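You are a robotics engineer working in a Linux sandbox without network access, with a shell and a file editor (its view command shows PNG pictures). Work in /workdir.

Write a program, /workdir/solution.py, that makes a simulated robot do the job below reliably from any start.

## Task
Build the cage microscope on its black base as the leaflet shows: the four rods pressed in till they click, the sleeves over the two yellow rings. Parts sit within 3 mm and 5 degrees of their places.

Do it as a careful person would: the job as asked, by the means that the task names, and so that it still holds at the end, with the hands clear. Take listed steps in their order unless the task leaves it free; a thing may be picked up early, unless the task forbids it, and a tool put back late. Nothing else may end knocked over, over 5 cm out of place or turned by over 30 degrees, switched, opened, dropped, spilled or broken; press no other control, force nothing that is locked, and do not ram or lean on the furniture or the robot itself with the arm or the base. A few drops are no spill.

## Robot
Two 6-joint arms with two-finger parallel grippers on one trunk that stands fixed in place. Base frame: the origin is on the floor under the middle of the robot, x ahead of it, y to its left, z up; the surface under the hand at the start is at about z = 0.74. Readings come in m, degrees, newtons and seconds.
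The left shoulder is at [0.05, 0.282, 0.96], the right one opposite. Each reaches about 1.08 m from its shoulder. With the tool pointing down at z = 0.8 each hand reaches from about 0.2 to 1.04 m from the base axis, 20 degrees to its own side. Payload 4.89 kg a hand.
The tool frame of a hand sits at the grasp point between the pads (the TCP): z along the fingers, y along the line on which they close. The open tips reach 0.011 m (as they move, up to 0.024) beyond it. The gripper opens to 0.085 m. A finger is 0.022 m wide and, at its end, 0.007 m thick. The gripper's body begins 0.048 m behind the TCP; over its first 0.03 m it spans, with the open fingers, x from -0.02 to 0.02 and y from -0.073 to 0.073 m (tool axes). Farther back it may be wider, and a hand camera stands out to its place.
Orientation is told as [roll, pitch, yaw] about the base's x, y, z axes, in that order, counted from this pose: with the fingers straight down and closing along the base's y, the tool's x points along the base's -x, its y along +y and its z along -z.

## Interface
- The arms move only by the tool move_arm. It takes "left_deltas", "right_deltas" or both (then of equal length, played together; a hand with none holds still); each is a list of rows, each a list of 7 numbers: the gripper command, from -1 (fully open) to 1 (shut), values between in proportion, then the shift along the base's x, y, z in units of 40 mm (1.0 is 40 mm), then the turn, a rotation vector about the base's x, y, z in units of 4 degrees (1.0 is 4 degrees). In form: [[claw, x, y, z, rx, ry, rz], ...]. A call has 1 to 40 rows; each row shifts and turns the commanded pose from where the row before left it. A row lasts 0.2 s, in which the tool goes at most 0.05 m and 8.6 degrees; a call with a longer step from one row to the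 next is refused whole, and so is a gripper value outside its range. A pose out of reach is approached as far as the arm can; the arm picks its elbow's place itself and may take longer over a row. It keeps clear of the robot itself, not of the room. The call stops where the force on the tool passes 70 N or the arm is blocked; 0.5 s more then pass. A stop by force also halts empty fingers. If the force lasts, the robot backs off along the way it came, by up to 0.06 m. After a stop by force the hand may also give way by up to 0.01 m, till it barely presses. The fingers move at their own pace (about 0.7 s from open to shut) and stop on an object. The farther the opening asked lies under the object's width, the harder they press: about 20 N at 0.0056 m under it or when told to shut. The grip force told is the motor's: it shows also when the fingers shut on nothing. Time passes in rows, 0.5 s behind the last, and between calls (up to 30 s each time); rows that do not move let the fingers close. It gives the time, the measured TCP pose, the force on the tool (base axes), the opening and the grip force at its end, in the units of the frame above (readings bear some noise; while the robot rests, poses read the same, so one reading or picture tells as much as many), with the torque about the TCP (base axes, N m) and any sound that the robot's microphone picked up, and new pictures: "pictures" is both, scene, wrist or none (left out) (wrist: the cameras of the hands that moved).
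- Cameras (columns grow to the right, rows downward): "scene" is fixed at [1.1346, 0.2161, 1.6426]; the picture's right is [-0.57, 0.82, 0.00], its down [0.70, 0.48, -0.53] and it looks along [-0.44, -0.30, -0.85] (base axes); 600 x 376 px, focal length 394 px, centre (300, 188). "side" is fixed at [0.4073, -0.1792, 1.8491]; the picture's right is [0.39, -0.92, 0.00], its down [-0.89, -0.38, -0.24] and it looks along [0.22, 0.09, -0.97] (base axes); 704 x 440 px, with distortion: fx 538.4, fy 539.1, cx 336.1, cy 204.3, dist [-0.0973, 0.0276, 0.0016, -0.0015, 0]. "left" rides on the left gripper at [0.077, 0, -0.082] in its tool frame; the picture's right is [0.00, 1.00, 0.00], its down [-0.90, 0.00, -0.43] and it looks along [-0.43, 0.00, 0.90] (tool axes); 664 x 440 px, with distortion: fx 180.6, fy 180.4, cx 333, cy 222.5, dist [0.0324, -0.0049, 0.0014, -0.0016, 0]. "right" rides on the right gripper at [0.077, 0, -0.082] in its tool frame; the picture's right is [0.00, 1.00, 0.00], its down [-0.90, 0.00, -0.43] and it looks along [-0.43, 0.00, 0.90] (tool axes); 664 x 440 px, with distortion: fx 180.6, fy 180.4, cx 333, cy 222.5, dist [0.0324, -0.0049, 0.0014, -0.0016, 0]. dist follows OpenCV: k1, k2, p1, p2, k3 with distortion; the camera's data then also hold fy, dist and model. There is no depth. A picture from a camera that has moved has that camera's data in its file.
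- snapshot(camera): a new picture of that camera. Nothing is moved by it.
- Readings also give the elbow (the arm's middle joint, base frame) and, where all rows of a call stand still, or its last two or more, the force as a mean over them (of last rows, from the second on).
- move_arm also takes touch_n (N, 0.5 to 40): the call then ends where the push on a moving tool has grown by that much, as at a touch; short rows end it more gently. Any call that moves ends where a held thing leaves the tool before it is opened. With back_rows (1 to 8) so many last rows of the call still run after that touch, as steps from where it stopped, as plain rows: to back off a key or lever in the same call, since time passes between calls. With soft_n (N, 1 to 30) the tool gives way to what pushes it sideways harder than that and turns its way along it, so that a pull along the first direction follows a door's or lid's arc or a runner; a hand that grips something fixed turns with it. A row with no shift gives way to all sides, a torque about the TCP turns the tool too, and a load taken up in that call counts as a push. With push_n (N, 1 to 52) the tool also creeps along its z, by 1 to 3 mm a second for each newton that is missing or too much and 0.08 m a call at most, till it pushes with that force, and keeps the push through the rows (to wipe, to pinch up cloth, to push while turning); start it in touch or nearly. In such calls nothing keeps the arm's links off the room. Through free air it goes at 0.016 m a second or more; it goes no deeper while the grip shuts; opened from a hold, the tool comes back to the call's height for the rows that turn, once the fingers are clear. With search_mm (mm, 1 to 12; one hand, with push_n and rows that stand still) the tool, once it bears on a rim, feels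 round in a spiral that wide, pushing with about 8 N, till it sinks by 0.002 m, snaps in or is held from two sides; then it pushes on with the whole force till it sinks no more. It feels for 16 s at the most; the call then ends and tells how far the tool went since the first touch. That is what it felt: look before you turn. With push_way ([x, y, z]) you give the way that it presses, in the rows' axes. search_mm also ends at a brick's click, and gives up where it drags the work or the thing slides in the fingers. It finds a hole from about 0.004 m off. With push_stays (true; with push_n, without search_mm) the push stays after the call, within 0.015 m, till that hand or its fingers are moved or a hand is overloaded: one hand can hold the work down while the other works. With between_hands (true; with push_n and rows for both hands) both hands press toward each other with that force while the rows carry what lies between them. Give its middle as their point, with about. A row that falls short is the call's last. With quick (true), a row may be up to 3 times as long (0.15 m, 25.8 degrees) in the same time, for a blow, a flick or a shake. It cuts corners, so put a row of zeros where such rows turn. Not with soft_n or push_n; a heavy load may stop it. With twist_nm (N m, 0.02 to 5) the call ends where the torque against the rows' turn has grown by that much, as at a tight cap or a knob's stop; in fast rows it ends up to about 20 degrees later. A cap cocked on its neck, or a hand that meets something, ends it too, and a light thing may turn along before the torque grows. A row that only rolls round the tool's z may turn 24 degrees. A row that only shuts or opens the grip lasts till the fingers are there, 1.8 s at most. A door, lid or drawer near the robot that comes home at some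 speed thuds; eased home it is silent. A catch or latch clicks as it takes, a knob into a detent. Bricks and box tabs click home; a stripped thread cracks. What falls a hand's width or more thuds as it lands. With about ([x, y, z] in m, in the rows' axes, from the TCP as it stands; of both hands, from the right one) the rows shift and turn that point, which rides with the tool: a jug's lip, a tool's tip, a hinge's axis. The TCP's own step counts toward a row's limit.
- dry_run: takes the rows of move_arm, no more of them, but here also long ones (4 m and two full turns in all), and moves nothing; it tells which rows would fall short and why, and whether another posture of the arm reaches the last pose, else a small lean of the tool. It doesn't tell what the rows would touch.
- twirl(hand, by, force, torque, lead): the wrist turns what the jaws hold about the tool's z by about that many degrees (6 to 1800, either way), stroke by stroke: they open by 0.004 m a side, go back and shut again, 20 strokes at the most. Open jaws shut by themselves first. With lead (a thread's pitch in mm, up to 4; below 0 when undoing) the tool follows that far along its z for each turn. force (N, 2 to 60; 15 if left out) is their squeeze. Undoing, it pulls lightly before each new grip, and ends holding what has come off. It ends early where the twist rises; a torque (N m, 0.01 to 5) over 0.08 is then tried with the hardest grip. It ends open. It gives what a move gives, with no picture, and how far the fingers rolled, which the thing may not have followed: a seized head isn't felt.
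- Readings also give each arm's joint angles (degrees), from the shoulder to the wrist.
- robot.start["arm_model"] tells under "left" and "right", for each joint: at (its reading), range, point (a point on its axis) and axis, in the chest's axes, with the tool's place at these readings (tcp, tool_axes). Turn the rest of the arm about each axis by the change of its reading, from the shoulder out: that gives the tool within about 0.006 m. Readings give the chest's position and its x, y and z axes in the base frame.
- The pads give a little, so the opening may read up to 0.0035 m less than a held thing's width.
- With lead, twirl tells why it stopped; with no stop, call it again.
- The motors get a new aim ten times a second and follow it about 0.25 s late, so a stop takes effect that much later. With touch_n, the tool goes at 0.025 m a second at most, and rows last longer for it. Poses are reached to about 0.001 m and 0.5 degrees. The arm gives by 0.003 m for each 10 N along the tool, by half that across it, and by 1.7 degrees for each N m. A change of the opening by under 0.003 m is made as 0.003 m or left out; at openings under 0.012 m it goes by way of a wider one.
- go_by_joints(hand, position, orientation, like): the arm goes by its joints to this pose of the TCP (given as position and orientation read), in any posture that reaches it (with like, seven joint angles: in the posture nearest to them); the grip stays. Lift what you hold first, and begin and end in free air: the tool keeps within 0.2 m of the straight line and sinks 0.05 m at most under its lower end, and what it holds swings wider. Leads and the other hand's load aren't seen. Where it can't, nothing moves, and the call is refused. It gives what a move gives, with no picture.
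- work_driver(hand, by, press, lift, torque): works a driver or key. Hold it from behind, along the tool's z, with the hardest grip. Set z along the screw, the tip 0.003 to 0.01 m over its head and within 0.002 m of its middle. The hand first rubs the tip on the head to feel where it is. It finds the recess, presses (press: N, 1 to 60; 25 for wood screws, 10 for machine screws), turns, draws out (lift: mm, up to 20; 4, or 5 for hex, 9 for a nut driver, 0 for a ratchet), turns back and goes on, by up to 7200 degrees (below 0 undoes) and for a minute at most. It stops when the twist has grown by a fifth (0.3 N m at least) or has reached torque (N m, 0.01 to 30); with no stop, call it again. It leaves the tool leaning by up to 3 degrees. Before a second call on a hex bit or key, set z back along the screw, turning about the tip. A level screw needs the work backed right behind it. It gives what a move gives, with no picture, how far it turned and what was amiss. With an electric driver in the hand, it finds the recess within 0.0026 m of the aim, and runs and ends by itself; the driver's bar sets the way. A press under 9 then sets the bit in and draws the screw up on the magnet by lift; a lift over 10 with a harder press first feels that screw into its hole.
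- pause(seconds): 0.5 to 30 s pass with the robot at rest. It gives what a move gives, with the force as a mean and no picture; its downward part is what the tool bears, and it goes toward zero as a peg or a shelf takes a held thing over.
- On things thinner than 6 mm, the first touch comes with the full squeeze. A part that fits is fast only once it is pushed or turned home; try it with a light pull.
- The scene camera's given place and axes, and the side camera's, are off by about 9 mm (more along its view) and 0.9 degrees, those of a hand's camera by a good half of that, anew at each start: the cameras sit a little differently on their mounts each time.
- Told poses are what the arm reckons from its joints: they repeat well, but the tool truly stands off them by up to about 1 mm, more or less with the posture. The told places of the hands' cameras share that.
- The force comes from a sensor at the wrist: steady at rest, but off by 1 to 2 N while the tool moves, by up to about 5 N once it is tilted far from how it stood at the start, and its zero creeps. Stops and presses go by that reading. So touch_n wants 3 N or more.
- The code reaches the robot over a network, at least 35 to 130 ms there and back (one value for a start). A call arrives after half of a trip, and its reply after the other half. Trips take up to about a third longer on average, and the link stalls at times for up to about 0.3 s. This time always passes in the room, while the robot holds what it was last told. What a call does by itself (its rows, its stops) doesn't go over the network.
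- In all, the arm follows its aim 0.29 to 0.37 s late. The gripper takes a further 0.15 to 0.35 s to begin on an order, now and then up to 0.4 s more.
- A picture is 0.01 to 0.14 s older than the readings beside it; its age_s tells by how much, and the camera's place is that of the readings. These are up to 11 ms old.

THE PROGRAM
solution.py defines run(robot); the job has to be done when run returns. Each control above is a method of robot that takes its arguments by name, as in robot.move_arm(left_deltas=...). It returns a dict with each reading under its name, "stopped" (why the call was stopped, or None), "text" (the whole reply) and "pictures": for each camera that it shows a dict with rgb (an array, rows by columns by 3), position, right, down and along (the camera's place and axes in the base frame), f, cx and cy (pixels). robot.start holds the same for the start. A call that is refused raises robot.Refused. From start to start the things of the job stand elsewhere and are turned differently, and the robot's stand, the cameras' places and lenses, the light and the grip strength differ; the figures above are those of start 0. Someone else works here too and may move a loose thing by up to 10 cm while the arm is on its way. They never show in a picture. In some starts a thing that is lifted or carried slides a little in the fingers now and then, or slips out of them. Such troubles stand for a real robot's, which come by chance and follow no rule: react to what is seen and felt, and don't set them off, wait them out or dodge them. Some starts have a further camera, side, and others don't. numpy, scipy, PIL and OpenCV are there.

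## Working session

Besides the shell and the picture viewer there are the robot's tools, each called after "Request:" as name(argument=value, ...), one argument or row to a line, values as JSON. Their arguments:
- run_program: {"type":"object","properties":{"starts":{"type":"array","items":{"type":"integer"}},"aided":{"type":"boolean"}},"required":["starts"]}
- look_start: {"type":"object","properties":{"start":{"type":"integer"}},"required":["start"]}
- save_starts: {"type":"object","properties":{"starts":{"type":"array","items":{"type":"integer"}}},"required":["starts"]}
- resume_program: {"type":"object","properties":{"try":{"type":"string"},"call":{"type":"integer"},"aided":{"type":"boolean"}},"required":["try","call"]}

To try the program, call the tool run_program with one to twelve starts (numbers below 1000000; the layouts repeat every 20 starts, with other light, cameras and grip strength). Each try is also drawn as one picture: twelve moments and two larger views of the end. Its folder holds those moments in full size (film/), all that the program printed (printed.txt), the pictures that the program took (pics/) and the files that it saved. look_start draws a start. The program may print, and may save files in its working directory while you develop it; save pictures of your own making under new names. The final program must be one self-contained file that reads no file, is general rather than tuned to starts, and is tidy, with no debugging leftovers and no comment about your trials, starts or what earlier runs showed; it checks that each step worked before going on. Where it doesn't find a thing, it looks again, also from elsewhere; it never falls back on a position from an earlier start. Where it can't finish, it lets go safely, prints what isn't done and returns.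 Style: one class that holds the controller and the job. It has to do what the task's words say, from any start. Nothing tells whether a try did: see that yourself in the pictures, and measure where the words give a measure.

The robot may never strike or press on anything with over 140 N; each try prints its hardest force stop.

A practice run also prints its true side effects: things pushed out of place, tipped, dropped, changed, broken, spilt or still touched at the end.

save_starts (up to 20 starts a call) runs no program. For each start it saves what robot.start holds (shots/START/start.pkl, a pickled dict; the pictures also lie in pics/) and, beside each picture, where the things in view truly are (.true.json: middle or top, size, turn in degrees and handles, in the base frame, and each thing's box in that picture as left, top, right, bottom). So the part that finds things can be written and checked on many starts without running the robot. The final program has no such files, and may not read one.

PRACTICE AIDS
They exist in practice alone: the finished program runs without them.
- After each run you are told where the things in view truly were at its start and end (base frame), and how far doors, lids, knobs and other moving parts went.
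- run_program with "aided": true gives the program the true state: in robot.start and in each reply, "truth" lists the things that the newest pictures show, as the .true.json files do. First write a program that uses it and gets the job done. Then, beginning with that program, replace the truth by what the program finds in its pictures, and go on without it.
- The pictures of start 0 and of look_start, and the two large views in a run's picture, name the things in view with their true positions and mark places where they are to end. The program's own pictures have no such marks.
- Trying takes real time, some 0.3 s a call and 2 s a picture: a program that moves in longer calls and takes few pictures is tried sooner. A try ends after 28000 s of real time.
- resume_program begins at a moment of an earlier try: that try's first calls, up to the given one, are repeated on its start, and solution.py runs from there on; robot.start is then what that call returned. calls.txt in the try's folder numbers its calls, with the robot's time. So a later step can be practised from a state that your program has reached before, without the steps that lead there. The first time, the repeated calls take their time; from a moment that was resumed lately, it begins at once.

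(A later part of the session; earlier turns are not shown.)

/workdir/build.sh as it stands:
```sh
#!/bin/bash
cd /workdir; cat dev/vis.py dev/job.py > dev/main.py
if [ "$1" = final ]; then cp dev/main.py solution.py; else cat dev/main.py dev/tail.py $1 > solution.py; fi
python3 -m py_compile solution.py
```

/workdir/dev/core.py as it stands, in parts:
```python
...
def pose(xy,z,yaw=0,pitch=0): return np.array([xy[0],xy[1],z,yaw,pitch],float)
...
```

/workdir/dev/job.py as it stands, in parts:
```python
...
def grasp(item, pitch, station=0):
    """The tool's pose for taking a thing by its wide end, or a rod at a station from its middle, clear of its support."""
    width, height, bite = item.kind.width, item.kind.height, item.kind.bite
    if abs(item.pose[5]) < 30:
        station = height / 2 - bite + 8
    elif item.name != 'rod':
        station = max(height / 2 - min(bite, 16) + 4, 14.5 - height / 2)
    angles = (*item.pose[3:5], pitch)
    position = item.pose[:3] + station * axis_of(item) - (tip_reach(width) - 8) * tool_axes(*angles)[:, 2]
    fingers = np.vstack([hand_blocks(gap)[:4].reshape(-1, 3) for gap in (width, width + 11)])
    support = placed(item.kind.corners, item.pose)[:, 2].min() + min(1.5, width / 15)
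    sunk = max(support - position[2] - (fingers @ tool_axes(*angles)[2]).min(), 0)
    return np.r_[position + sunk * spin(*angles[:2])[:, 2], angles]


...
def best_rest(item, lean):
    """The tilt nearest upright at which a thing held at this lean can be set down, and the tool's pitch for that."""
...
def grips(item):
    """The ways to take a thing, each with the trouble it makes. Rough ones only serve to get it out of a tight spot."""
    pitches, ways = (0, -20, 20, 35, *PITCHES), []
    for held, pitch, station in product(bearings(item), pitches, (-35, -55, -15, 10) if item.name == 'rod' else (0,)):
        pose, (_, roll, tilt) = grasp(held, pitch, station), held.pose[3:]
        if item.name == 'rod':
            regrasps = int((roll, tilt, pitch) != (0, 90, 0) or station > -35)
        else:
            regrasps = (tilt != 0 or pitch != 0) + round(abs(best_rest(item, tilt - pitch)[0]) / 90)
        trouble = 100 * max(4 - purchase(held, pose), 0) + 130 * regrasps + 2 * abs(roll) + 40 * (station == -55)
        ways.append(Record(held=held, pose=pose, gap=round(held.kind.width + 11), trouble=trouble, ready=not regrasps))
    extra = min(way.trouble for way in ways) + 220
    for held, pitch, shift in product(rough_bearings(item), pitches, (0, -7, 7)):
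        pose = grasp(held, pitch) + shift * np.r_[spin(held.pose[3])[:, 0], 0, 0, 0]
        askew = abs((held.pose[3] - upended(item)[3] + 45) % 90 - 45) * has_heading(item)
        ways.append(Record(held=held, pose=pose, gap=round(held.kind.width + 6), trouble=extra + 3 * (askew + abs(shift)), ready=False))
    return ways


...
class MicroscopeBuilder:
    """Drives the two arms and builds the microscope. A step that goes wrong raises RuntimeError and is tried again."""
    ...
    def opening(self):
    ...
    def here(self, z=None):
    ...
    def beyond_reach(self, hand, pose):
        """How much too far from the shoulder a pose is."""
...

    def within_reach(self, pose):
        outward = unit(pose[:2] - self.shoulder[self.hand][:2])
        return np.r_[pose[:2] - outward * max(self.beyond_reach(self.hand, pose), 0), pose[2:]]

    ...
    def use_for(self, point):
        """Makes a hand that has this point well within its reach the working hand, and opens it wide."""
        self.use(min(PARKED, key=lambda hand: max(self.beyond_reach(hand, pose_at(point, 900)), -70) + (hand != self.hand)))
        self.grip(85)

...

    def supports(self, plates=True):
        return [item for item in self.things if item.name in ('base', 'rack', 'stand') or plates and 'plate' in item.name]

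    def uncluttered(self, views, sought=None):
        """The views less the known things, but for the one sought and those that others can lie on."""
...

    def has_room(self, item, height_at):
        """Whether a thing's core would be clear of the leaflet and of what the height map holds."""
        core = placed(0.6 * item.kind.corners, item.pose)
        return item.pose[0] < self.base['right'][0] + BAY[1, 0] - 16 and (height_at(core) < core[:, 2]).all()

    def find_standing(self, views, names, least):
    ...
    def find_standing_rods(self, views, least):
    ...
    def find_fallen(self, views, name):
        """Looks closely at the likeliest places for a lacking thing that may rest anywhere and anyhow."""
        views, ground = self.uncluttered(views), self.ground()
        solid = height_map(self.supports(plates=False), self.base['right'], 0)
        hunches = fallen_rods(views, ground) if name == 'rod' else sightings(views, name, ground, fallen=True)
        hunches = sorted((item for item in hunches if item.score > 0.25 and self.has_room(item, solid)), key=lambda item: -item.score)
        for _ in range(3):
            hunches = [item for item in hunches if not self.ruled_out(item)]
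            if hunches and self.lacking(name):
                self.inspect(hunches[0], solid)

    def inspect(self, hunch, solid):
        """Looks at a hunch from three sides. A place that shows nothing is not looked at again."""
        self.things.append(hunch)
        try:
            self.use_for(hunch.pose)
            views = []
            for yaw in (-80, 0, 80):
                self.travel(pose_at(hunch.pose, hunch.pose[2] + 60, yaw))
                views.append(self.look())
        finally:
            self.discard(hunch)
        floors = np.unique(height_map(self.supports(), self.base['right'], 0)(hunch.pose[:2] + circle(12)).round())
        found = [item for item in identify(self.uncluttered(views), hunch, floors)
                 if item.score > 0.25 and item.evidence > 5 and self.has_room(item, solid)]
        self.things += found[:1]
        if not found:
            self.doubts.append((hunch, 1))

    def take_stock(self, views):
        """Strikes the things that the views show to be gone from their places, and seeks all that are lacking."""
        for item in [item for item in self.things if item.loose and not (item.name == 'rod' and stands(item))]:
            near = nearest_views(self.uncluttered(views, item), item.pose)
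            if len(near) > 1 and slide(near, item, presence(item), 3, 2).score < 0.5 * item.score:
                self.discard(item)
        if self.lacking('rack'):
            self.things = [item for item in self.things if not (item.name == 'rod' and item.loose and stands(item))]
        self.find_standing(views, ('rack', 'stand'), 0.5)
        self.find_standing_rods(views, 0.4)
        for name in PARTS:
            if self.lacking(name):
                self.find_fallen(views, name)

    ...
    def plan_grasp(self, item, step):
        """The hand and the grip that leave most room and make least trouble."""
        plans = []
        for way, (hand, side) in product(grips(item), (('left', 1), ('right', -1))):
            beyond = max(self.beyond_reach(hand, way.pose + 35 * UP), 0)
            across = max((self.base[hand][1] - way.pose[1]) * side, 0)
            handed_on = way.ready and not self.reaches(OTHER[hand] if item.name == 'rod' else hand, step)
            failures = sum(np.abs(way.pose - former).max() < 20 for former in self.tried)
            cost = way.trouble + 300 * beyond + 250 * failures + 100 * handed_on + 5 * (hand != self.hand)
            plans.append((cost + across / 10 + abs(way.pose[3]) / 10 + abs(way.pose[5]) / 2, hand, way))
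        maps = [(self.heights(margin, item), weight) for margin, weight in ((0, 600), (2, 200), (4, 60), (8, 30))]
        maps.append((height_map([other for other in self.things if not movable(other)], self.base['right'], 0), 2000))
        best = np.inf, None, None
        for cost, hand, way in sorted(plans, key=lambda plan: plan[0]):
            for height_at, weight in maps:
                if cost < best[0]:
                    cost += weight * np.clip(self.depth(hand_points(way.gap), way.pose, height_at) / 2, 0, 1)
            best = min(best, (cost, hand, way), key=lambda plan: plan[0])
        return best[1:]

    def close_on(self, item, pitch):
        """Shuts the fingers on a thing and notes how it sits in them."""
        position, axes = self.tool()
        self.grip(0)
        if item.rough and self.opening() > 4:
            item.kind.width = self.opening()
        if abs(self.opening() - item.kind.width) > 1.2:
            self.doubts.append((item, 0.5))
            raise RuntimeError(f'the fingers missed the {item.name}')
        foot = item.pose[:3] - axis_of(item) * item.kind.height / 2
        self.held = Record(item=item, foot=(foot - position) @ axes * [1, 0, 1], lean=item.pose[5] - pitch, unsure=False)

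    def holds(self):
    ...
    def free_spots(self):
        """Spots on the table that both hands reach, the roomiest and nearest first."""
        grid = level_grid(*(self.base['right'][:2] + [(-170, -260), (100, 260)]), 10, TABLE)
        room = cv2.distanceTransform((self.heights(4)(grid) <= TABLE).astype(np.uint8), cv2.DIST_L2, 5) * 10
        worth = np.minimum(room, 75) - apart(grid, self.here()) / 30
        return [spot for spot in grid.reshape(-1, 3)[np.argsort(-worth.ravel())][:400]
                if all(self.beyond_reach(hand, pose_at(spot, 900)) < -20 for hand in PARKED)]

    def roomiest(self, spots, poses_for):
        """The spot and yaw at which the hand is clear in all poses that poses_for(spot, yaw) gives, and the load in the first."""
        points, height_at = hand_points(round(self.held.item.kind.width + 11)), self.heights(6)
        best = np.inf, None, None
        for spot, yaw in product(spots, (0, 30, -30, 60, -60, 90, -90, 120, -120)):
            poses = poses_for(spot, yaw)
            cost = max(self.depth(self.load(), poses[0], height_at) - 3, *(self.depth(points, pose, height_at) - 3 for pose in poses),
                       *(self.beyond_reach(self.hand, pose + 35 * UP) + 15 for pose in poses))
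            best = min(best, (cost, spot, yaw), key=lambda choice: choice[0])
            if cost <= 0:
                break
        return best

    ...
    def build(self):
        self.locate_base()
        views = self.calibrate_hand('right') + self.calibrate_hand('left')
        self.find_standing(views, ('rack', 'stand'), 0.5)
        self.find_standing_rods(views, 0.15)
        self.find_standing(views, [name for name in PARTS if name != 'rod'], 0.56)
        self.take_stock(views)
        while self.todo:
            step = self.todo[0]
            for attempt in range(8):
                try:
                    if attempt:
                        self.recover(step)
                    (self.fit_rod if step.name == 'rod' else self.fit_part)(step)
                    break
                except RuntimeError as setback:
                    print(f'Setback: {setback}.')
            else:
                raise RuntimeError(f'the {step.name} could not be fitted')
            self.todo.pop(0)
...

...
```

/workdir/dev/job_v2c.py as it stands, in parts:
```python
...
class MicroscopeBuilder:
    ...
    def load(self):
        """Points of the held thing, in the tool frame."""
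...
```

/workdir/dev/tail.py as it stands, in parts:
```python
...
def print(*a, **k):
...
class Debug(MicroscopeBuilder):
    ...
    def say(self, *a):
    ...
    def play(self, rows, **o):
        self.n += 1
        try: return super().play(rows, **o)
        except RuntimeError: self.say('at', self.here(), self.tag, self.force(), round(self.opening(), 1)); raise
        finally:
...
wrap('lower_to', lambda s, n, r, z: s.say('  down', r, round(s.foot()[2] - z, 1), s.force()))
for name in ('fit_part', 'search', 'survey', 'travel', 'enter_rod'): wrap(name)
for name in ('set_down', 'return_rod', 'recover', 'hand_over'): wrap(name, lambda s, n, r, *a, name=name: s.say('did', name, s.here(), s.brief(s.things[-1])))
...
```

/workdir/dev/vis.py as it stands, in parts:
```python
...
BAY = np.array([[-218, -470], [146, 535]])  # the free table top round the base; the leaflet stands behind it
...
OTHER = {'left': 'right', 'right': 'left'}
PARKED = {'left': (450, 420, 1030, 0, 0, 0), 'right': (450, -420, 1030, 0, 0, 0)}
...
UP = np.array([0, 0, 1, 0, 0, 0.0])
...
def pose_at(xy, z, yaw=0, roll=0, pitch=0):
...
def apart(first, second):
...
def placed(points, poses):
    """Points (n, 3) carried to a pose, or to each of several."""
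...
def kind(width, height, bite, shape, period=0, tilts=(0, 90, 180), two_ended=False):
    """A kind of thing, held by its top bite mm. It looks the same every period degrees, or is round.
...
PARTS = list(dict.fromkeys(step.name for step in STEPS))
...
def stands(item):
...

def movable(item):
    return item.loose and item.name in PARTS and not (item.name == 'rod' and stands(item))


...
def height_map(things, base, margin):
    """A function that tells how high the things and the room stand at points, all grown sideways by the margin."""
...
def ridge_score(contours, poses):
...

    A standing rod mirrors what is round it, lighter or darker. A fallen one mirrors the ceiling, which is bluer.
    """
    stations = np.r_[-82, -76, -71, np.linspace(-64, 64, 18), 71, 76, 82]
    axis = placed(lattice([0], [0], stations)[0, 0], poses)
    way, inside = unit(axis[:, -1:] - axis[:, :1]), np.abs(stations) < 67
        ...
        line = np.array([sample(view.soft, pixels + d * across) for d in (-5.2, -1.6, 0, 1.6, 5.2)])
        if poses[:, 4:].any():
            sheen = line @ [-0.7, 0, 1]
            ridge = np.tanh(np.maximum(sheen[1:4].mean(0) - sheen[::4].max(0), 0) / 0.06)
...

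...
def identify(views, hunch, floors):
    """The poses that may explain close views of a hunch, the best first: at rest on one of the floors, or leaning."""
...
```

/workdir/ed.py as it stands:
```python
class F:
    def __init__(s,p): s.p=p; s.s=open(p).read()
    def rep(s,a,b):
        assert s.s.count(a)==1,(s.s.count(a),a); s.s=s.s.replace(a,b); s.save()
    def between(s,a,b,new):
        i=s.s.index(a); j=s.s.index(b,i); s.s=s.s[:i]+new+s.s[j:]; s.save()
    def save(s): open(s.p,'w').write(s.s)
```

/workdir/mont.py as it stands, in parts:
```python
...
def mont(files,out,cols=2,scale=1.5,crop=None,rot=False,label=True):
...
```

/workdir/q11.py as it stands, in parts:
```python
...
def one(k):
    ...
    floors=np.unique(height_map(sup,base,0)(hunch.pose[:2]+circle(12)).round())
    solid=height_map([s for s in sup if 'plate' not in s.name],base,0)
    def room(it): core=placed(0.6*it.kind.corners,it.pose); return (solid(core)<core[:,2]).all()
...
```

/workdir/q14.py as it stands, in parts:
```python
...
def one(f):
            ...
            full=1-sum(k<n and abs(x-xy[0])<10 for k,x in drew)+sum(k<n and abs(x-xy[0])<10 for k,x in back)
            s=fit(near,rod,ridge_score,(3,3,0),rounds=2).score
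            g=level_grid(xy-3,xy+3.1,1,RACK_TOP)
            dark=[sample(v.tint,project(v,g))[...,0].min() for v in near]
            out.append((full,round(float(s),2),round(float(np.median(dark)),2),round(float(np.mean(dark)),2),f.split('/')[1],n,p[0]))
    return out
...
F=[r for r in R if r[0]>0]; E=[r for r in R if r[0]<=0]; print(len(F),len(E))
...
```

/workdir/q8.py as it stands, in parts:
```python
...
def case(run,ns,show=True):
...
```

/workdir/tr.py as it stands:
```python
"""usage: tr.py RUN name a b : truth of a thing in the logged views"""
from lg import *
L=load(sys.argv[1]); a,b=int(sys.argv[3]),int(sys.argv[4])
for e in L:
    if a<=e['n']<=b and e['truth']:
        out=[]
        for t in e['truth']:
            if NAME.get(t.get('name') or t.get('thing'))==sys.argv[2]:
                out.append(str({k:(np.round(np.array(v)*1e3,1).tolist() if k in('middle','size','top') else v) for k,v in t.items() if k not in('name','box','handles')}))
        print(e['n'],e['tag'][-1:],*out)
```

```bash
cd /workdir && export OMP_NUM_THREADS=1 OPENBLAS_NUM_THREADS=1 && python3 - <<'E'
from ed import F
f=F('dev/vis.py')
f.rep('''    stations = np.r_[-82, -76, -71, np.linspace(-64, 64, 18), 71, 76, 82]
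''','''    fallen = poses[:, 4:].any()
    stations = np.r_[-82, -76, -71, np.linspace(-64, 64, 18), 71, 76, 82][0 if fallen else 8:]
''')
f.rep('''        if poses[:, 4:].any():
            sheen''','''        if fallen:
            sheen''')
f.rep('''A standing rod mirrors what is round it, lighter or darker. A fallen one''','''A standing rod's free part mirrors what is round it, lighter or darker. A fallen rod''')
E
python3 q14.py | sed 's/np.int64//' | tail -18; grep -n "A standing rod" dev/vis.py
```

```text
((0), 0.8, -1.37, -1.4, '028_start101', 250, 22.5)
((0), 0.19, -1.52, -1.52, '025_start103', 200, 67.5)
((0), 0.11, -1.53, -1.6, '025_start104', 224, 22.5)
((0), 0.2, -1.59, -1.59, '026_start106', 284, -67.5)
((0), 0.06, -1.62, -1.62, '025_start104', 186, -22.5)
((0), 0.2, -1.63, -1.63, '026_start106', 152, -67.5)
((0), 0.14, -1.64, -1.87, '028_start106', 247, 22.5)
empty, highest ridge
((0), 0.8, -1.37, -1.4, '028_start101', 250, 22.5)
((0), 0.5, -2.54, -2.54, '030_start111', 225, -22.5)
((0), 0.49, -1.85, -2.19, '030_start111', 242, 22.5)
((0), 0.48, -2.67, -2.67, '030_start111', 261, -67.5)
((0), 0.48, -1.87, -2.2, '030_start111', 278, -22.5)
((0), 0.46, -1.74, -1.59, '026_start106', 240, -67.5)
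((0), 0.45, -1.92, -2.25, '030_start111', 295, 22.5)
((0), 0.4, -2.65, -2.49, '029_start46', 397, 67.5)
((0), 0.38, -2.68, -2.55, '029_start46', 397, 22.5)
((0), 0.35, -1.79, -2.2, '028_start106', 247, -22.5)
493:    A standing rod's free part mirrors what is round it, lighter or darker. A fallen rod mirrors the ceiling, which is bluer.
```

```bash
cd /workdir && export OMP_NUM_THREADS=1 OPENBLAS_NUM_THREADS=1 && sed -i 's/s=fit(near,rod,ridge_score,(3,3,0),rounds=2).score/r=fit(near,rod,ridge_score,(3,3,0),rounds=2); per=sorted(round(float(fit([v],r,ridge_score).score),2) for v in near); s=np.mean(per[:max(len(per)\/\/2,1)])/; s/round(float(np.median(dark)),2),round(float(np.mean(dark)),2)/0,per/' q14.py && python3 q14.py | sed 's/np.int64//' | grep -A10 "est ridge" | grep -v "^empty, l"; python3 - <<'E'
import pickle,numpy as np
R=pickle.load(open('/workdir/holes.pkl','rb'))
for nm,f in (('min',lambda p:p[0]),('geo',lambda p:np.exp(np.mean(np.log(np.maximum(p,0.02))))),('mean',np.mean)):
    F=sorted(f(r[3]) for r in R if r[0]>0); E=sorted(f(r[3]) for r in R if r[0]<=0); print(nm,np.round(F[:6],2),np.round(E[-7:],2))
E
```

```text
full, lowest ridge
(1, 0.26, 0, [0.26, 0.68, 0.95], '030_start109', 34, -67.5)
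(1, 0.28, 0, [0.28, 0.8, 0.91], '030_start111', 34, 67.5)
(1, 0.3, 0, [0.3, 0.96], '029_start51', 34, -67.5)
(1, 0.3, 0, [0.11, 0.49, 0.78, 0.83], '029_start51', 34, 67.5)
(1, 0.32, 0, [0.11, 0.53, 0.63, 0.98], '029_start48', 34, 67.5)
(1, 0.34, 0, [0.34, 0.66, 0.9], '029_start47', 34, -67.5)
((0), 0.09, 0, [0.09, 0.1, 0.23], '025_start101', 156, -67.5)
((0), 0.12, 0, [0.12, 0.23], '025_start102', 218, 67.5)
((0), 0.15, 0, [0.15, 0.28], '025_start102', 271, -22.5)
--
empty, highest ridge
((0), 0.64, 0, [0.64, 0.81, 0.95], '028_start101', 250, 22.5)
((0), 0.3, 0, [0.3, 0.31, 0.73], '026_start106', 240, -67.5)
((0), 0.24, 0, [0.24, 0.36], '028_start101', 250, -67.5)
((0), 0.24, 0, [0.24, 0.24], '030_start111', 378, 67.5)
((0), 0.22, 0, [0.22, 0.22], '030_start111', 225, -67.5)
((0), 0.19, 0, [0.19, 0.32], '030_start109', 425, 22.5)
((0), 0.17, 0, [0.17, 0.19, 0.56], '026_start106', 240, -22.5)
((0), 0.17, 0, [0.17, 0.47, 0.5], '029_start46', 397, 22.5)
((0), 0.16, 0, [0.15, 0.18, 0.27, 0.3], '026_start101', 261, -22.5)
((0), 0.16, 0, [0.16, 0.24, 0.3], '026_start106', 98, -67.5)
min [0.11 0.11 0.18 0.19 0.26 0.27] [0.17 0.19 0.22 0.24 0.24 0.3  0.64]
geo [0.43 0.44 0.51 0.52 0.53 0.54] [0.27 0.28 0.28 0.29 0.34 0.41 0.79]
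mean [0.52 0.55 0.56 0.59 0.6  0.62] [0.4  0.4  0.41 0.45 0.48 0.5  0.8 ]
```

```bash
cd /workdir && export OMP_NUM_THREADS=1 OPENBLAS_NUM_THREADS=1 && python3 tr.py 030_start111 objective 620 800 | sed "s/'size': \[[^]]*\], //g; s/, 'foot_top_z': \[[^]]*\]//g" | awk '{k=$3$4$5$6$7$8$9; if(k!=p) print; p=k}' | cut -c1-200; python3 - <<'E'
from q8 import *
ims=case('030_start111',(631,633,635))
mont(ims,'v/a.png',3,1)
E
```

```text
625 ['search'] {'centre': [0.586, -0.18, 0.766], 'yaw': -137.0, 'tilt': 54}
646 ['search'] {'centre': [0.587, -0.18, 0.766], 'yaw': -137.0, 'tilt': 54}
667 ['search'] {'centre': [0.588, -0.18, 0.766], 'yaw': -144.0, 'tilt': 54}
770 ['search'] {'centre': [0.588, -0.18, 0.766], 'yaw': -147.0, 'tilt': 54}
795 ['pick'] {'centre': [0.474, -0.195, 0.752], 'yaw': 18.0, 'tilt': 79}
030_start111 objective [ 590.8 -176.2  770.8  240.9    0.    79. ] [758.]
   [ 588.4 -179.8  763.5  253.1   18.9   59.5] 0.69 42 False
   [ 581.6 -188.1  753.    40.9    2.7    0. ] 0.37 13 False
   [ 588.7 -174.5  770.8  242.3    0.    79. ] 0.45 8 True
   [ 578.5 -192.7  774.5    0.     0.     0. ] 0.09 1 True
   [ 603.5 -176.   773.1   -0.4   -0.2  180. ] 0.33 -6 True
   [ 601.8 -169.3  770.8   35.5    0.    79. ] 0.36 -7 True
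   [ 602.8 -174.5  774.5    0.     0.   180. ] 0.31 -7 True
   [ 605.  -167.1  761.2   41.   -45.3   80.5] 0.48 -10 False
```

View /workdir/v/a.png

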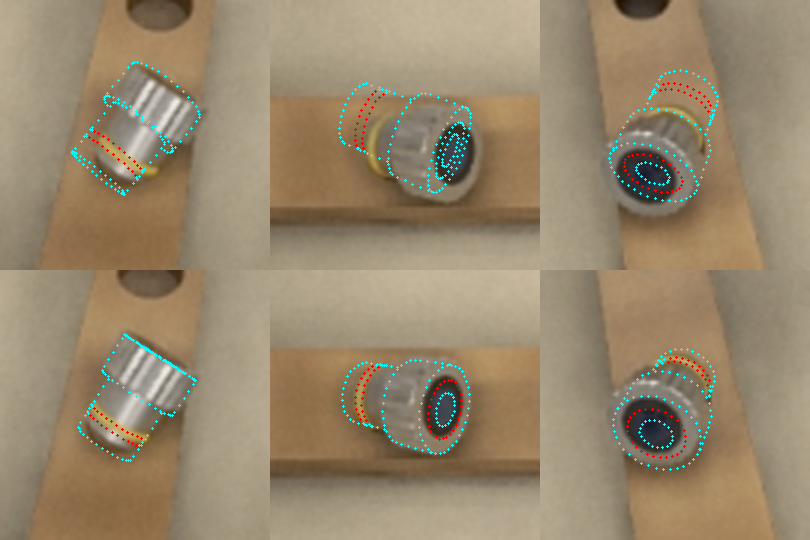

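```bash
cd /workdir && export OMP_NUM_THREADS=1 OPENBLAS_NUM_THREADS=1 && grep -n "beyond_reach\|supports(" dev/job.py | cut -c1-170 && python3 - <<'E'
from ed import F
f=F('dev/job.py')
f.rep('''    def within_reach(self, pose):''','''    def strain(self, hand, pose):
        """How far a pose is out of a hand's range: too far from its shoulder, or too near where the other hand parks."""
        return max(self.beyond_reach(hand, pose), 250 - apart(pose, PARKED[OTHER[hand]]))

    def within_reach(self, pose):''')
f.rep("max(self.beyond_reach(hand, pose_at(point, 900)), -70)","max(self.strain(hand, pose_at(point, 900)), -70)")
f.rep("beyond = max(self.beyond_reach(hand, way.pose + 35 * UP), 0)","beyond = max(self.strain(hand, way.pose + 35 * UP), 0)")
f.rep("if all(self.beyond_reach(hand, pose_at(spot, 900)) < -20 for hand in PARKED)]","if all(self.strain(hand, pose_at(spot, 900)) < -20 for hand in PARKED)]")
f.rep("*(self.beyond_reach(self.hand, pose + 35 * UP) + 15","*(self.strain(self.hand, pose + 35 * UP) + 15")
f.rep('''    def supports(self, plates=True):
        return [item for item in self.things if item.name in ('base', 'rack', 'stand') or plates and 'plate' in item.name]
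''','''    def supports(self):
        return [item for item in self.things if item.name in ('base', 'rack', 'stand') or 'plate' in item.name]
''')
f.rep('''    def has_room(self, item, height_at):
        """Whether a thing's core would be clear of the leaflet and of what the height map holds."""
        core = placed(0.6 * item.kind.corners, item.pose)
        return item.pose[0] < self.base['right'][0] + BAY[1, 0] - 16 and (height_at(core) < core[:, 2]).all()
''','''    def plausible(self, found):
        """The things found that score fairly and have their cores clear of the leaflet, the base and the rack."""
        height_at = height_map([item for item in self.things if item.name in ('base', 'rack')], self.base['right'], 0)
        cores = [placed(0.6 * item.kind.corners, item.pose) for item in found]
        return [item for item, core in zip(found, cores) if item.score > 0.25 and (height_at(core) < core[:, 2]).all()
                and item.pose[0] < self.base['right'][0] + BAY[1, 0] - 16]
''')
f.rep('''        solid = height_map(self.supports(plates=False), self.base['right'], 0)
''','')
f.rep("sorted((item for item in hunches if item.score > 0.25 and self.has_room(item, solid)), key=lambda item: -item.score)","sorted(self.plausible(hunches), key=lambda item: -item.score)")
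f.rep("self.inspect(hunches[0], solid)","self.inspect(hunches[0])")
f.rep("def inspect(self, hunch, solid):","def inspect(self, hunch):")
f.rep('''        found = [item for item in identify(self.uncluttered(views), hunch, floors)
                 if item.score > 0.25 and item.evidence > 5 and self.has_room(item, solid)]
''','''        found = [item for item in self.plausible(identify(self.uncluttered(views), hunch, floors)) if item.evidence > 5]
''')
f.rep("self.find_standing_rods(views, 0.4)","self.find_standing_rods(views, 0.5)")
f.rep("self.doubts.append((item, 0.5))\n            raise RuntimeError(f'the fingers","self.doubts.append((item, 1 if item.name == 'rod' and stands(item) else 0.5))\n            raise RuntimeError(f'the fingers")
f.rep("for attempt in range(8):","for attempt in range(12):")
f.rep('''        if item.name == 'rod':
            regrasps = int((roll, tilt, pitch) != (0, 90, 0) or station > -35)
        else:
            regrasps = (tilt != 0 or pitch != 0) + round(abs(best_rest(item, tilt - pitch)[0]) / 90)
''','''        if item.name != 'rod':
            regrasps = (tilt != 0 or pitch != 0) + round(abs(best_rest(item, tilt - pitch)[0]) / 90)
        elif abs(tilt - pitch) < 30 if abs(tilt) < 30 else 42 < abs(tilt - pitch) < 138:
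            regrasps = int((roll, tilt, pitch) != (0, 90, 0) or station > -35)
        else:
            continue
''')
t=F('dev/tail.py')
t.rep("round(self.opening(), 1)); raise","round(self.opening(), 1), [l[:200] for l in self.state['text'].splitlines() if 'out of reach' in l or 'would meet' in l]); raise")
t.rep("for name in ('fit_part', 'search'","""_into = MicroscopeBuilder.lower_into
def into(self, step):
    try: return _into(self, step)
    except RuntimeError as e: self.say('at lower_into', e, self.here(), self.holds()); raise
Debug.lower_into = into
for name in ('fit_part', 'search'""")
f=F('q11.py'); f.rep("[s for s in sup if 'plate' not in s.name]","[s for s in sup if s.name in('base','rack')]")
E
grep -n "item.name == 'rod' and stands(item)" dev/job.py dev/vis.py | cut -c1-150; python3 q10.py; time python3 q11.py
```

```text
175:    def beyond_reach(self, hand, pose):
183:        return np.r_[pose[:2] - outward * max(self.beyond_reach(self.hand, pose), 0), pose[2:]]
225:        self.use(min(PARKED, key=lambda hand: max(self.beyond_reach(hand, pose_at(point, 900)), -70) + (hand != self.hand)))
286:    def supports(self, plates=True):
291:        spared = [sought, *self.supports()]
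297:        grid[..., 2] = height_map(self.supports(), self.base['right'], 0)(grid)
325:        solid = height_map(self.supports(plates=False), self.base['right'], 0)
344:        floors = np.unique(height_map(self.supports(), self.base['right'], 0)(hunch.pose[:2] + circle(12)).round())
415:        return self.beyond_reach(hand, self.entry(hand, step)) < (-10 if step.name == 'rod' else 0)
421:            beyond = max(self.beyond_reach(hand, way.pose + 35 * UP), 0)
573:                if all(self.beyond_reach(hand, pose_at(spot, 900)) < -20 for hand in PARKED)]
582:                       *(self.beyond_reach(self.hand, pose + 35 * UP) + 15 for pose in poses))
704:                self.draw_rod(rod, hand if self.beyond_reach(hand, pose_at(rod.pose, ROD_TOP + 36)) < -12 else 'left')
dev/job.py:359:        for item in [item for item in self.things if item.loose and not (item.name == 'rod' and stands(item))]:
dev/job.py:450:            self.doubts.append((item, 1 if item.name == 'rod' and stands(item) else 0.5))
dev/vis.py:283:    return item.loose and item.name in PARTS and not (item.name == 'rod' and stands(item))
{'023_start20': 1, '024_start27': 1, '024_start28': 8, '024_start37': 1, '024_start45': 1, '025_start101': 1, '025_start102': 43, '025_start103': 1, '029_start46': 5, '029_start47': 1, '029_start48': 1, '029_start49': 4, '029_start50': 1, '029_start53': 3, '030_start105': 1, '030_start108': 3, '030_start109': 6, '030_start111': 17}/workdir/q11.py:19: RuntimeWarning: invalid value encountered in arccos
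  f=found[0]; tilt=np.degrees(np.arccos(axis_of(f)[2])); dt=abs(tilt-t['tilt'])
multiprocessing.pool.RemoteTraceback: 
"""
Traceback (most recent call last):
  File "/workdir/q11.py", line 22, in one
    return ('ok' if err<2 and dt<8 else 'OFF'),run,es[-1]['n'],hunch.name,round(err,1),round(tilt),t['tilt'],round(f.score,2),round(f.evidence)
                                                                                       ~~~~~^^^^^^
ValueError: cannot convert float NaN to integer
"""

The above exception was the direct cause of the following exception:

Traceback (most recent call last):
  File "/workdir/q11.py", line 23, in <module>
    with Pool(2) as p: R=p.map(one,range(len(C)))
                         ~~~~~^^^^^^^^^^^^^^^^^^^
ValueError: cannot convert float NaN to integer

real	5m19.256s
user	9m44.115s
sys	0m0.593s
```

```bash
cd /workdir && export OMP_NUM_THREADS=1 OPENBLAS_NUM_THREADS=1 && sed -i 's/np.arccos(axis_of(f)\[2\])/np.arccos(np.clip(axis_of(f)[2],-1,1))/' q11.py && python3 - <<'E'
from ed import F
f=F('dev/vis.py')
f.rep('''def movable(item):
    return item.loose and item.name in PARTS and not (item.name == 'rod' and stands(item))
''','''def socketed(item):
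    """Whether it is a rod that stands in a hole."""
    return item.name == 'rod' and stands(item)


def movable(item):
    return item.loose and item.name in PARTS and not socketed(item)
''')
f=F('dev/job.py')
f.rep("if item.loose and not (item.name == 'rod' and stands(item))]:","if item.loose and not socketed(item)]:")
f.rep("1 if item.name == 'rod' and stands(item) else 0.5","1 if socketed(item) else 0.5")
f.rep("if not (item.name == 'rod' and item.loose and stands(item))]","if not (item.loose and socketed(item))]")
E
time timeout 570 python3 q11.py
```

```text
OFF 030_start111 635 objective 3.5 61 54 0.69 42
OFF 030_start111 720 objective 14.4 4 54 0.46 21
OFF 030_start111 761 objective 6.7 51 54 0.57 23
OFF 030_start111 780 objective 18.6 5 54 0.43 19
95 99
real	4m29.736s
user	8m38.714s
sys	0m0.486s
```

```bash
cd /workdir && ./build.sh dev/x_drop.py
```

```text
(no output)
```

Request:
run_program(
  starts=[105,112,113,114],
  aided=true,
)

```text
start 105: the program ran to its end; ended at 4135 s after 1665 calls; force stops 0; side effects: none; picture: runs/031_start105/film.png
truly, at the start (base frame, m): lamp puck middle [0.698, -0.24, 0.753], turned 121.0 degrees; opal diffuser middle [0.701, -0.184, 0.745], turned -146.0 degrees; short cage sleeve middle [0.505, -0.056, 0.752], turned -62.0 degrees; short cage sleeve middle [0.503, -0.322, 0.752], turned 128.0 degrees; green cage plate middle [0.459, 0.018, 0.745], turned 83.0 degrees; short cage sleeve middle [0.48, 0.093, 0.752], turned -35.0 degrees; short cage sleeve middle [0.734, 0.162, 0.752], turned 43.0 degrees; red cage plate middle [0.607, 0.063, 0.745], turned 161.0 degrees; long cage sleeve middle [0.649, -0.005, 0.757], turned -148.0 degrees; long cage sleeve middle [0.531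, 0.019, 0.757], turned -28.0 degrees; blue cage plate middle [0.694, 0.063, 0.745], turned 0.0 degrees; specimen cell middle [0.573, -0.005, 0.747], turned 17.0 degrees; cage objective middle [0.443, -0.235, 0.756], turned 58.0 degrees; draw tube middle [0.471, -0.125, 0.767], turned -137.0 degrees; cage eyepiece middle [0.495, -0.211, 0.76], turned 8.0 degrees; eyepiece cover middle [0.642, -0.487, 0.746], turned -82.0 degrees
truly, at the end (base frame, m): lamp puck middle [0.615, -0.12, 0.758], turned 121.0 degrees; opal diffuser middle [0.615, -0.12, 0.768], turned -146.0 degrees; short cage sleeve middle [0.635, -0.14, 0.773], turned -100.0 degrees; short cage sleeve middle [0.595, -0.1, 0.772], turned 70.0 degrees; green cage plate middle [0.615, -0.12, 0.79], turned 90.0 degrees; short cage sleeve middle [0.642, -0.111, 0.767], turned -86.0 degrees; short cage sleeve middle [0.635, -0.14, 0.807], turned 2.0 degrees; red cage plate middle [0.607, 0.063, 0.745], turned 161.0 degrees; long cage sleeve middle [0.649, -0.005, 0.757], turned -148.0 degrees; long cage sleeve middle [0.531, 0.019, 0.757], turned -28.0 degrees; blue cage plate middle [0.694, 0.063, 0.745], turned 0.0 degrees; specimen cell middle [0.615, -0.12, 0.796], turned -147.0 degrees; cage objective middle [0.443, -0.235, 0.756], turned 58.0 degrees; draw tube middle [0.452, -0.031, 0.767], turned -130.0 degrees; cage eyepiece middle [0.495, -0.211, 0.76], turned 8.0 degrees; eyepiece cover middle [0.642, -0.487, 0.746], turned -82.0 degrees
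[160 s5] Setback: DROP rod at [ -4. 114.  65.].
[268 s8] Setback: stopped in row 3 (left hand): the held thing left the tool; the commanded pose is now the measured on
[314 s9] Setback: the cell does not show in its seat.
[382 s10] Setback: the short sleeve does not show in its seat.
[511 s10] Setback: the fingers missed the short sleeve.
[575 s10] Setback: the fingers missed the short sleeve.
[593 s10] Setback: the short sleeve is not where it was.
[656 s10] Setback: something is in the way to the short sleeve.
[772 s11] Setback: the fingers missed the short sleeve.
[828 s11] Setback: the short sleeve is not where it was.
[886 s11] Setback: the fingers missed the short sleeve.
[916 s11] Setback: the short sleeve is not where it was.
[1030 s11] Setback: the fingers missed the short sleeve.
[1088 s11] Setback: the fingers missed the short sleeve.
[1109 s11] Setback: the fingers missed the short sleeve.
[1244 s11] Setback: the short sleeve is not where it was.
[1274 s11] Setback: the short sleeve is not where it was.
[1331 s11] Setback: the fingers missed the short sleeve.
[1358 s11] Setback: the fingers missed the short sleeve.
[1661 s11] Setback: the fingers missed the short sleeve.
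Stopped: the short sleeve could not be fitted. Not done: short sleeve, red plate, objective, long sleeve, long sleeve, blue plate, draw tube, eyepiece, cover
cpu 611

start 112: the program ran to its end; ended at 2064 s after 857 calls; force stops 0; side effects: none; picture: runs/031_start112/film.png
truly, at the start (base frame, m): lamp puck middle [0.539, -0.219, 0.753], turned 158.0 degrees; opal diffuser middle [0.81, -0.18, 0.745], turned -17.0 degrees; short cage sleeve middle [0.722, 0.287, 0.752], turned 60.0 degrees; short cage sleeve middle [0.822, 0.076, 0.752], turned 110.0 degrees; green cage plate middle [0.574, 0.319, 0.745], turned 75.0 degrees; short cage sleeve middle [0.817, 0.007, 0.752], turned -48.0 degrees; short cage sleeve middle [0.782, 0.023, 0.752], turned -46.0 degrees; red cage plate middle [0.675, 0.06, 0.745], turned -94.0 degrees; long cage sleeve middle [0.541, -0.157, 0.757], turned -118.0 degrees; long cage sleeve middle [0.824, 0.305, 0.757], turned 63.0 degrees; blue cage plate middle [0.715, 0.146, 0.745], turned -107.0 degrees; specimen cell middle [0.764, -0.318, 0.747], turned 91.0 degrees; cage objective middle [0.602, -0.149, 0.756], turned 16.0 degrees; draw tube middle [0.594, -0.085, 0.767], turned -93.0 degrees; cage eyepiece middle [0.78, -0.259, 0.76], turned 15.0 degrees; eyepiece cover middle [0.604, -0.373, 0.746], turned 128.0 degrees
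truly, at the end (base frame, m): lamp puck middle [0.715, -0.07, 0.758], turned 124.0 degrees; opal diffuser middle [0.714, -0.07, 0.768], turned -17.0 degrees; short cage sleeve middle [0.735, -0.09, 0.807], turned 11.0 degrees; short cage sleeve middle [0.913, 0.215, 0.75], turned -56.0 degrees; green cage plate middle [0.715, -0.071, 0.79], turned 0.0 degrees; short cage sleeve middle [0.695, -0.051, 0.772], turned -68.0 degrees; short cage sleeve middle [0.735, -0.09, 0.772], turned -83.0 degrees; red cage plate middle [0.675, 0.06, 0.745], turned -94.0 degrees; long cage sleeve middle [0.541, -0.157, 0.757], turned -118.0 degrees; long cage sleeve middle [0.824, 0.305, 0.757], turned 63.0 degrees; blue cage plate middle [0.715, 0.146, 0.745], turned -107.0 degrees; specimen cell middle [0.715, -0.071, 0.796], turned -146.0 degrees; cage objective middle [0.602, -0.149, 0.756], turned 16.0 degrees; draw tube middle [0.594, -0.085, 0.767], turned -93.0 degrees; cage eyepiece middle [0.782, -0.262, 0.76], turned 9.0 degrees; eyepiece cover middle [0.604, -0.373, 0.746], turned 128.0 degrees
[64 s0] Setback: the lamp does not show in its seat.
[201 s5] Setback: DROP rod at [-23.  52.  65.].
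[313 s8] Setback: DROP green plate at [-22.  61. 151.].
[365 s9] Setback: DROP cell at [  7. -42. 151.].
[428 s10] Setback: DROP short sleeve at [73. 81. 87.].
[452 s10] Setback: stopped in row 7 (left hand): the held thing left the tool; the commanded pose is now the measured on
[475 s10] Setback: stopped in row 39 (left hand): the held thing left the tool; the commanded pose is now the measured o
[502 s10] Setback: the fingers missed the short sleeve.
[526 s10] Setback: the short sleeve is not where it was.
Stopped: no short sleeve is to be seen. Not done: short sleeve, red plate, objective, long sleeve, long sleeve, blue plate, draw tube, eyepiece, cover
cpu 225

start 113: the program ran to its end; ended at 2044 s after 856 calls; force stops 0; side effects: none; picture: runs/031_start113/film.png
truly, at the start (base frame, m): lamp puck middle [0.714, -0.252, 0.753], turned 116.0 degrees; opal diffuser middle [0.443, -0.139, 0.745], turned -21.0 degrees; short cage sleeve middle [0.57, -0.114, 0.752], turned 134.0 degrees; short cage sleeve middle [0.534, -0.126, 0.752], turned 160.0 degrees; green cage plate middle [0.702, 0.215, 0.745], turned -170.0 degrees; short cage sleeve middle [0.592, 0.15, 0.752], turned 150.0 degrees; short cage sleeve middle [0.588, 0.113, 0.752], turned -60.0 degrees; red cage plate middle [0.47, 0.261, 0.745], turned 95.0 degrees; long cage sleeve middle [0.639, 0.232, 0.757], turned 72.0 degrees; long cage sleeve middle [0.474, 0.099, 0.757], turned -3.0 degrees; blue cage plate middle [0.688, 0.122, 0.745], turned 42.0 degrees; specimen cell middle [0.49, -0.042, 0.747], turned -21.0 degrees; cage objective middle [0.453, -0.33, 0.756], turned -78.0 degrees; draw tube middle [0.718, -0.101, 0.767], turned -170.0 degrees; cage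 eyepiece middle [0.475, 0.023, 0.76], turned -170.0 degrees; eyepiece cover middle [0.501, -0.209, 0.746], turned -7.0 degrees
truly, at the end (base frame, m): lamp puck middle [0.615, -0.02, 0.758], turned -145.0 degrees; opal diffuser middle [0.615, -0.02, 0.768], turned -21.0 degrees; short cage sleeve middle [0.635, -0.04, 0.773], turned 34.0 degrees; short cage sleeve middle [0.454, -0.121, 0.752], turned -75.0 degrees; green cage plate middle [0.615, -0.02, 0.79], turned -90.0 degrees; short cage sleeve middle [0.595, 0.0, 0.772], turned 129.0 degrees; short cage sleeve middle [0.684, -0.19, 0.752], turned -103.0 degrees; red cage plate middle [0.47, 0.261, 0.745], turned 95.0 degrees; long cage sleeve middle [0.639, 0.232, 0.757], turned 72.0 degrees; long cage sleeve middle [0.474, 0.099, 0.757], turned -3.0 degrees; blue cage plate middle [0.688, 0.122, 0.745], turned 42.0 degrees; specimen cell middle [0.211, -0.082, 0.058], turned -83.0 degrees; cage objective middle [0.453, -0.33, 0.756], turned -78.0 degrees; draw tube middle [0.718, -0.101, 0.767], turned -170.0 degrees; cage eyepiece middle [0.475, 0.023, 0.76], turned -170.0 degrees; eyepiece cover middle [0.501, -0.209, 0.746], turned -7.0 degrees
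[64 s0] Setback: the lamp does not show in its seat.
[247 s7] Setback: DROP short sleeve at [-27.   4. 151.].
[265 s7] Setback: the short sleeve is not where it was.
[294 s7] Setback: the short sleeve is not where it was.
[326 s7] Setback: the fingers missed the short sleeve.
[350 s7] Setback: the short sleeve is not where it was.
[414 s7] Setback: the fingers missed the short sleeve.
[447 s7] Setback: the fingers missed the short sleeve.
[467 s7] Setback: something is in the way to the short sleeve.
[487 s7] Setback: the fingers missed the short sleeve.
[550 s7] Setback: the short sleeve is not where it was.
[616 s7] Setback: the short sleeve does not go in.
[683 s9] Setback: DROP cell at [-21.  -3. 151.].
Stopped: no cell is to be seen. Not done: cell, short sleeve, short sleeve, red plate, objective, long sleeve, long sleeve, blue plate, draw tube, eyepi
cpu 218

start 114: the program ran to its end; ended at 2765 s after 989 calls; force stops 0; side effects: none; picture: runs/031_start114/film.png
truly, at the start (base frame, m): lamp puck middle [0.765, -0.319, 0.753], turned -73.0 degrees; opal diffuser middle [0.503, -0.297, 0.745], turned -7.0 degrees; short cage sleeve middle [0.701, 0.323, 0.752], turned -22.0 degrees; short cage sleeve middle [0.745, 0.092, 0.752], turned 13.0 degrees; green cage plate middle [0.53, 0.119, 0.745], turned 46.0 degrees; short cage sleeve middle [0.569, 0.23, 0.752], turned 153.0 degrees; short cage sleeve middle [0.501, -0.143, 0.752], turned -9.0 degrees; red cage plate middle [0.725, 0.166, 0.745], turned -83.0 degrees; long cage sleeve middle [0.515, 0.227, 0.757], turned 176.0 degrees; long cage sleeve middle [0.654, 0.368, 0.757], turned 60.0 degrees; blue cage plate middle [0.647, 0.127, 0.745], turned -10.0 degrees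; specimen cell middle [0.72, -0.125, 0.747], turned 115.0 degrees; cage objective middle [0.692, -0.329, 0.756], turned -75.0 degrees; draw tube middle [0.728, 0.054, 0.755], turned 107.0 degrees; cage eyepiece middle [0.563, -0.098, 0.76], turned -113.0 degrees; eyepiece cover middle [0.574, 0.04, 0.746], turned 21.0 degrees
truly, at the end (base frame, m): opal diffuser middle [0.665, -0.021, 0.768], turned -7.0 degrees; short cage sleeve middle [0.645, 0.0, 0.807], turned -145.0 degrees; short cage sleeve middle [0.685, -0.04, 0.772], turned -125.0 degrees; green cage plate middle [0.665, -0.02, 0.79], turned 90.0 degrees; short cage sleeve middle [0.685, -0.041, 0.807], turned 101.0 degrees; short cage sleeve middle [0.645, 0.0, 0.772], turned -61.0 degrees; red cage plate middle [0.665, -0.021, 0.825], turned -180.0 degrees; long cage sleeve middle [0.685, -0.04, 0.847], turned 131.0 degrees; long cage sleeve middle [0.645, 0.0, 0.847], turned -107.0 degrees; blue cage plate middle [0.665, -0.02, 0.87], turned 0.0 degrees; specimen cell middle [0.665, -0.02, 0.796], turned 116.0 degrees; cage objective middle [0.664, -0.02, 0.825], turned -75.0 degrees; draw tube middle [0.728, 0.054, 0.755], turned 107.0 degrees; cage eyepiece middle [0.563, -0.098, 0.76], turned -113.0 degrees; eyepiece cover middle [0.568, 0.031, 0.746], turned 19.0 degrees; cage rod middle [0.685, -0.04, 0.813], turned -135.0 degrees
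[69 s0] Setback: DROP lamp at [ 26. -79.  32.].
[353 s12] Setback: the red plate does not show in its seat.
[488 s15] Setback: DROP long sleeve at [-19.  54. 141.].
[555 s17] Setback: the draw tube is not where it was.
[572 s17] Setback: the draw tube is not where it was.
[601 s17] Setback: the draw tube is not where it was.
[630 s17] Setback: the draw tube is not where it was.
[647 s17] Setback: the draw tube is not where it was.
[664 s17] Setback: the draw tube is not where it was.
[687 s17] Setback: the draw tube is not where it was.
[704 s17] Setback: the draw tube is not where it was.
[721 s17] Setback: the draw tube is not where it was.
[839 s17] Setback: the draw tube is not where it was.
[856 s17] Setback: the draw tube is not where it was.
[985 s17] Setback: the draw tube is not where it was.
Stopped: the draw tube could not be fitted. Not done: draw tube, eyepiece, cover
cpu 687
```

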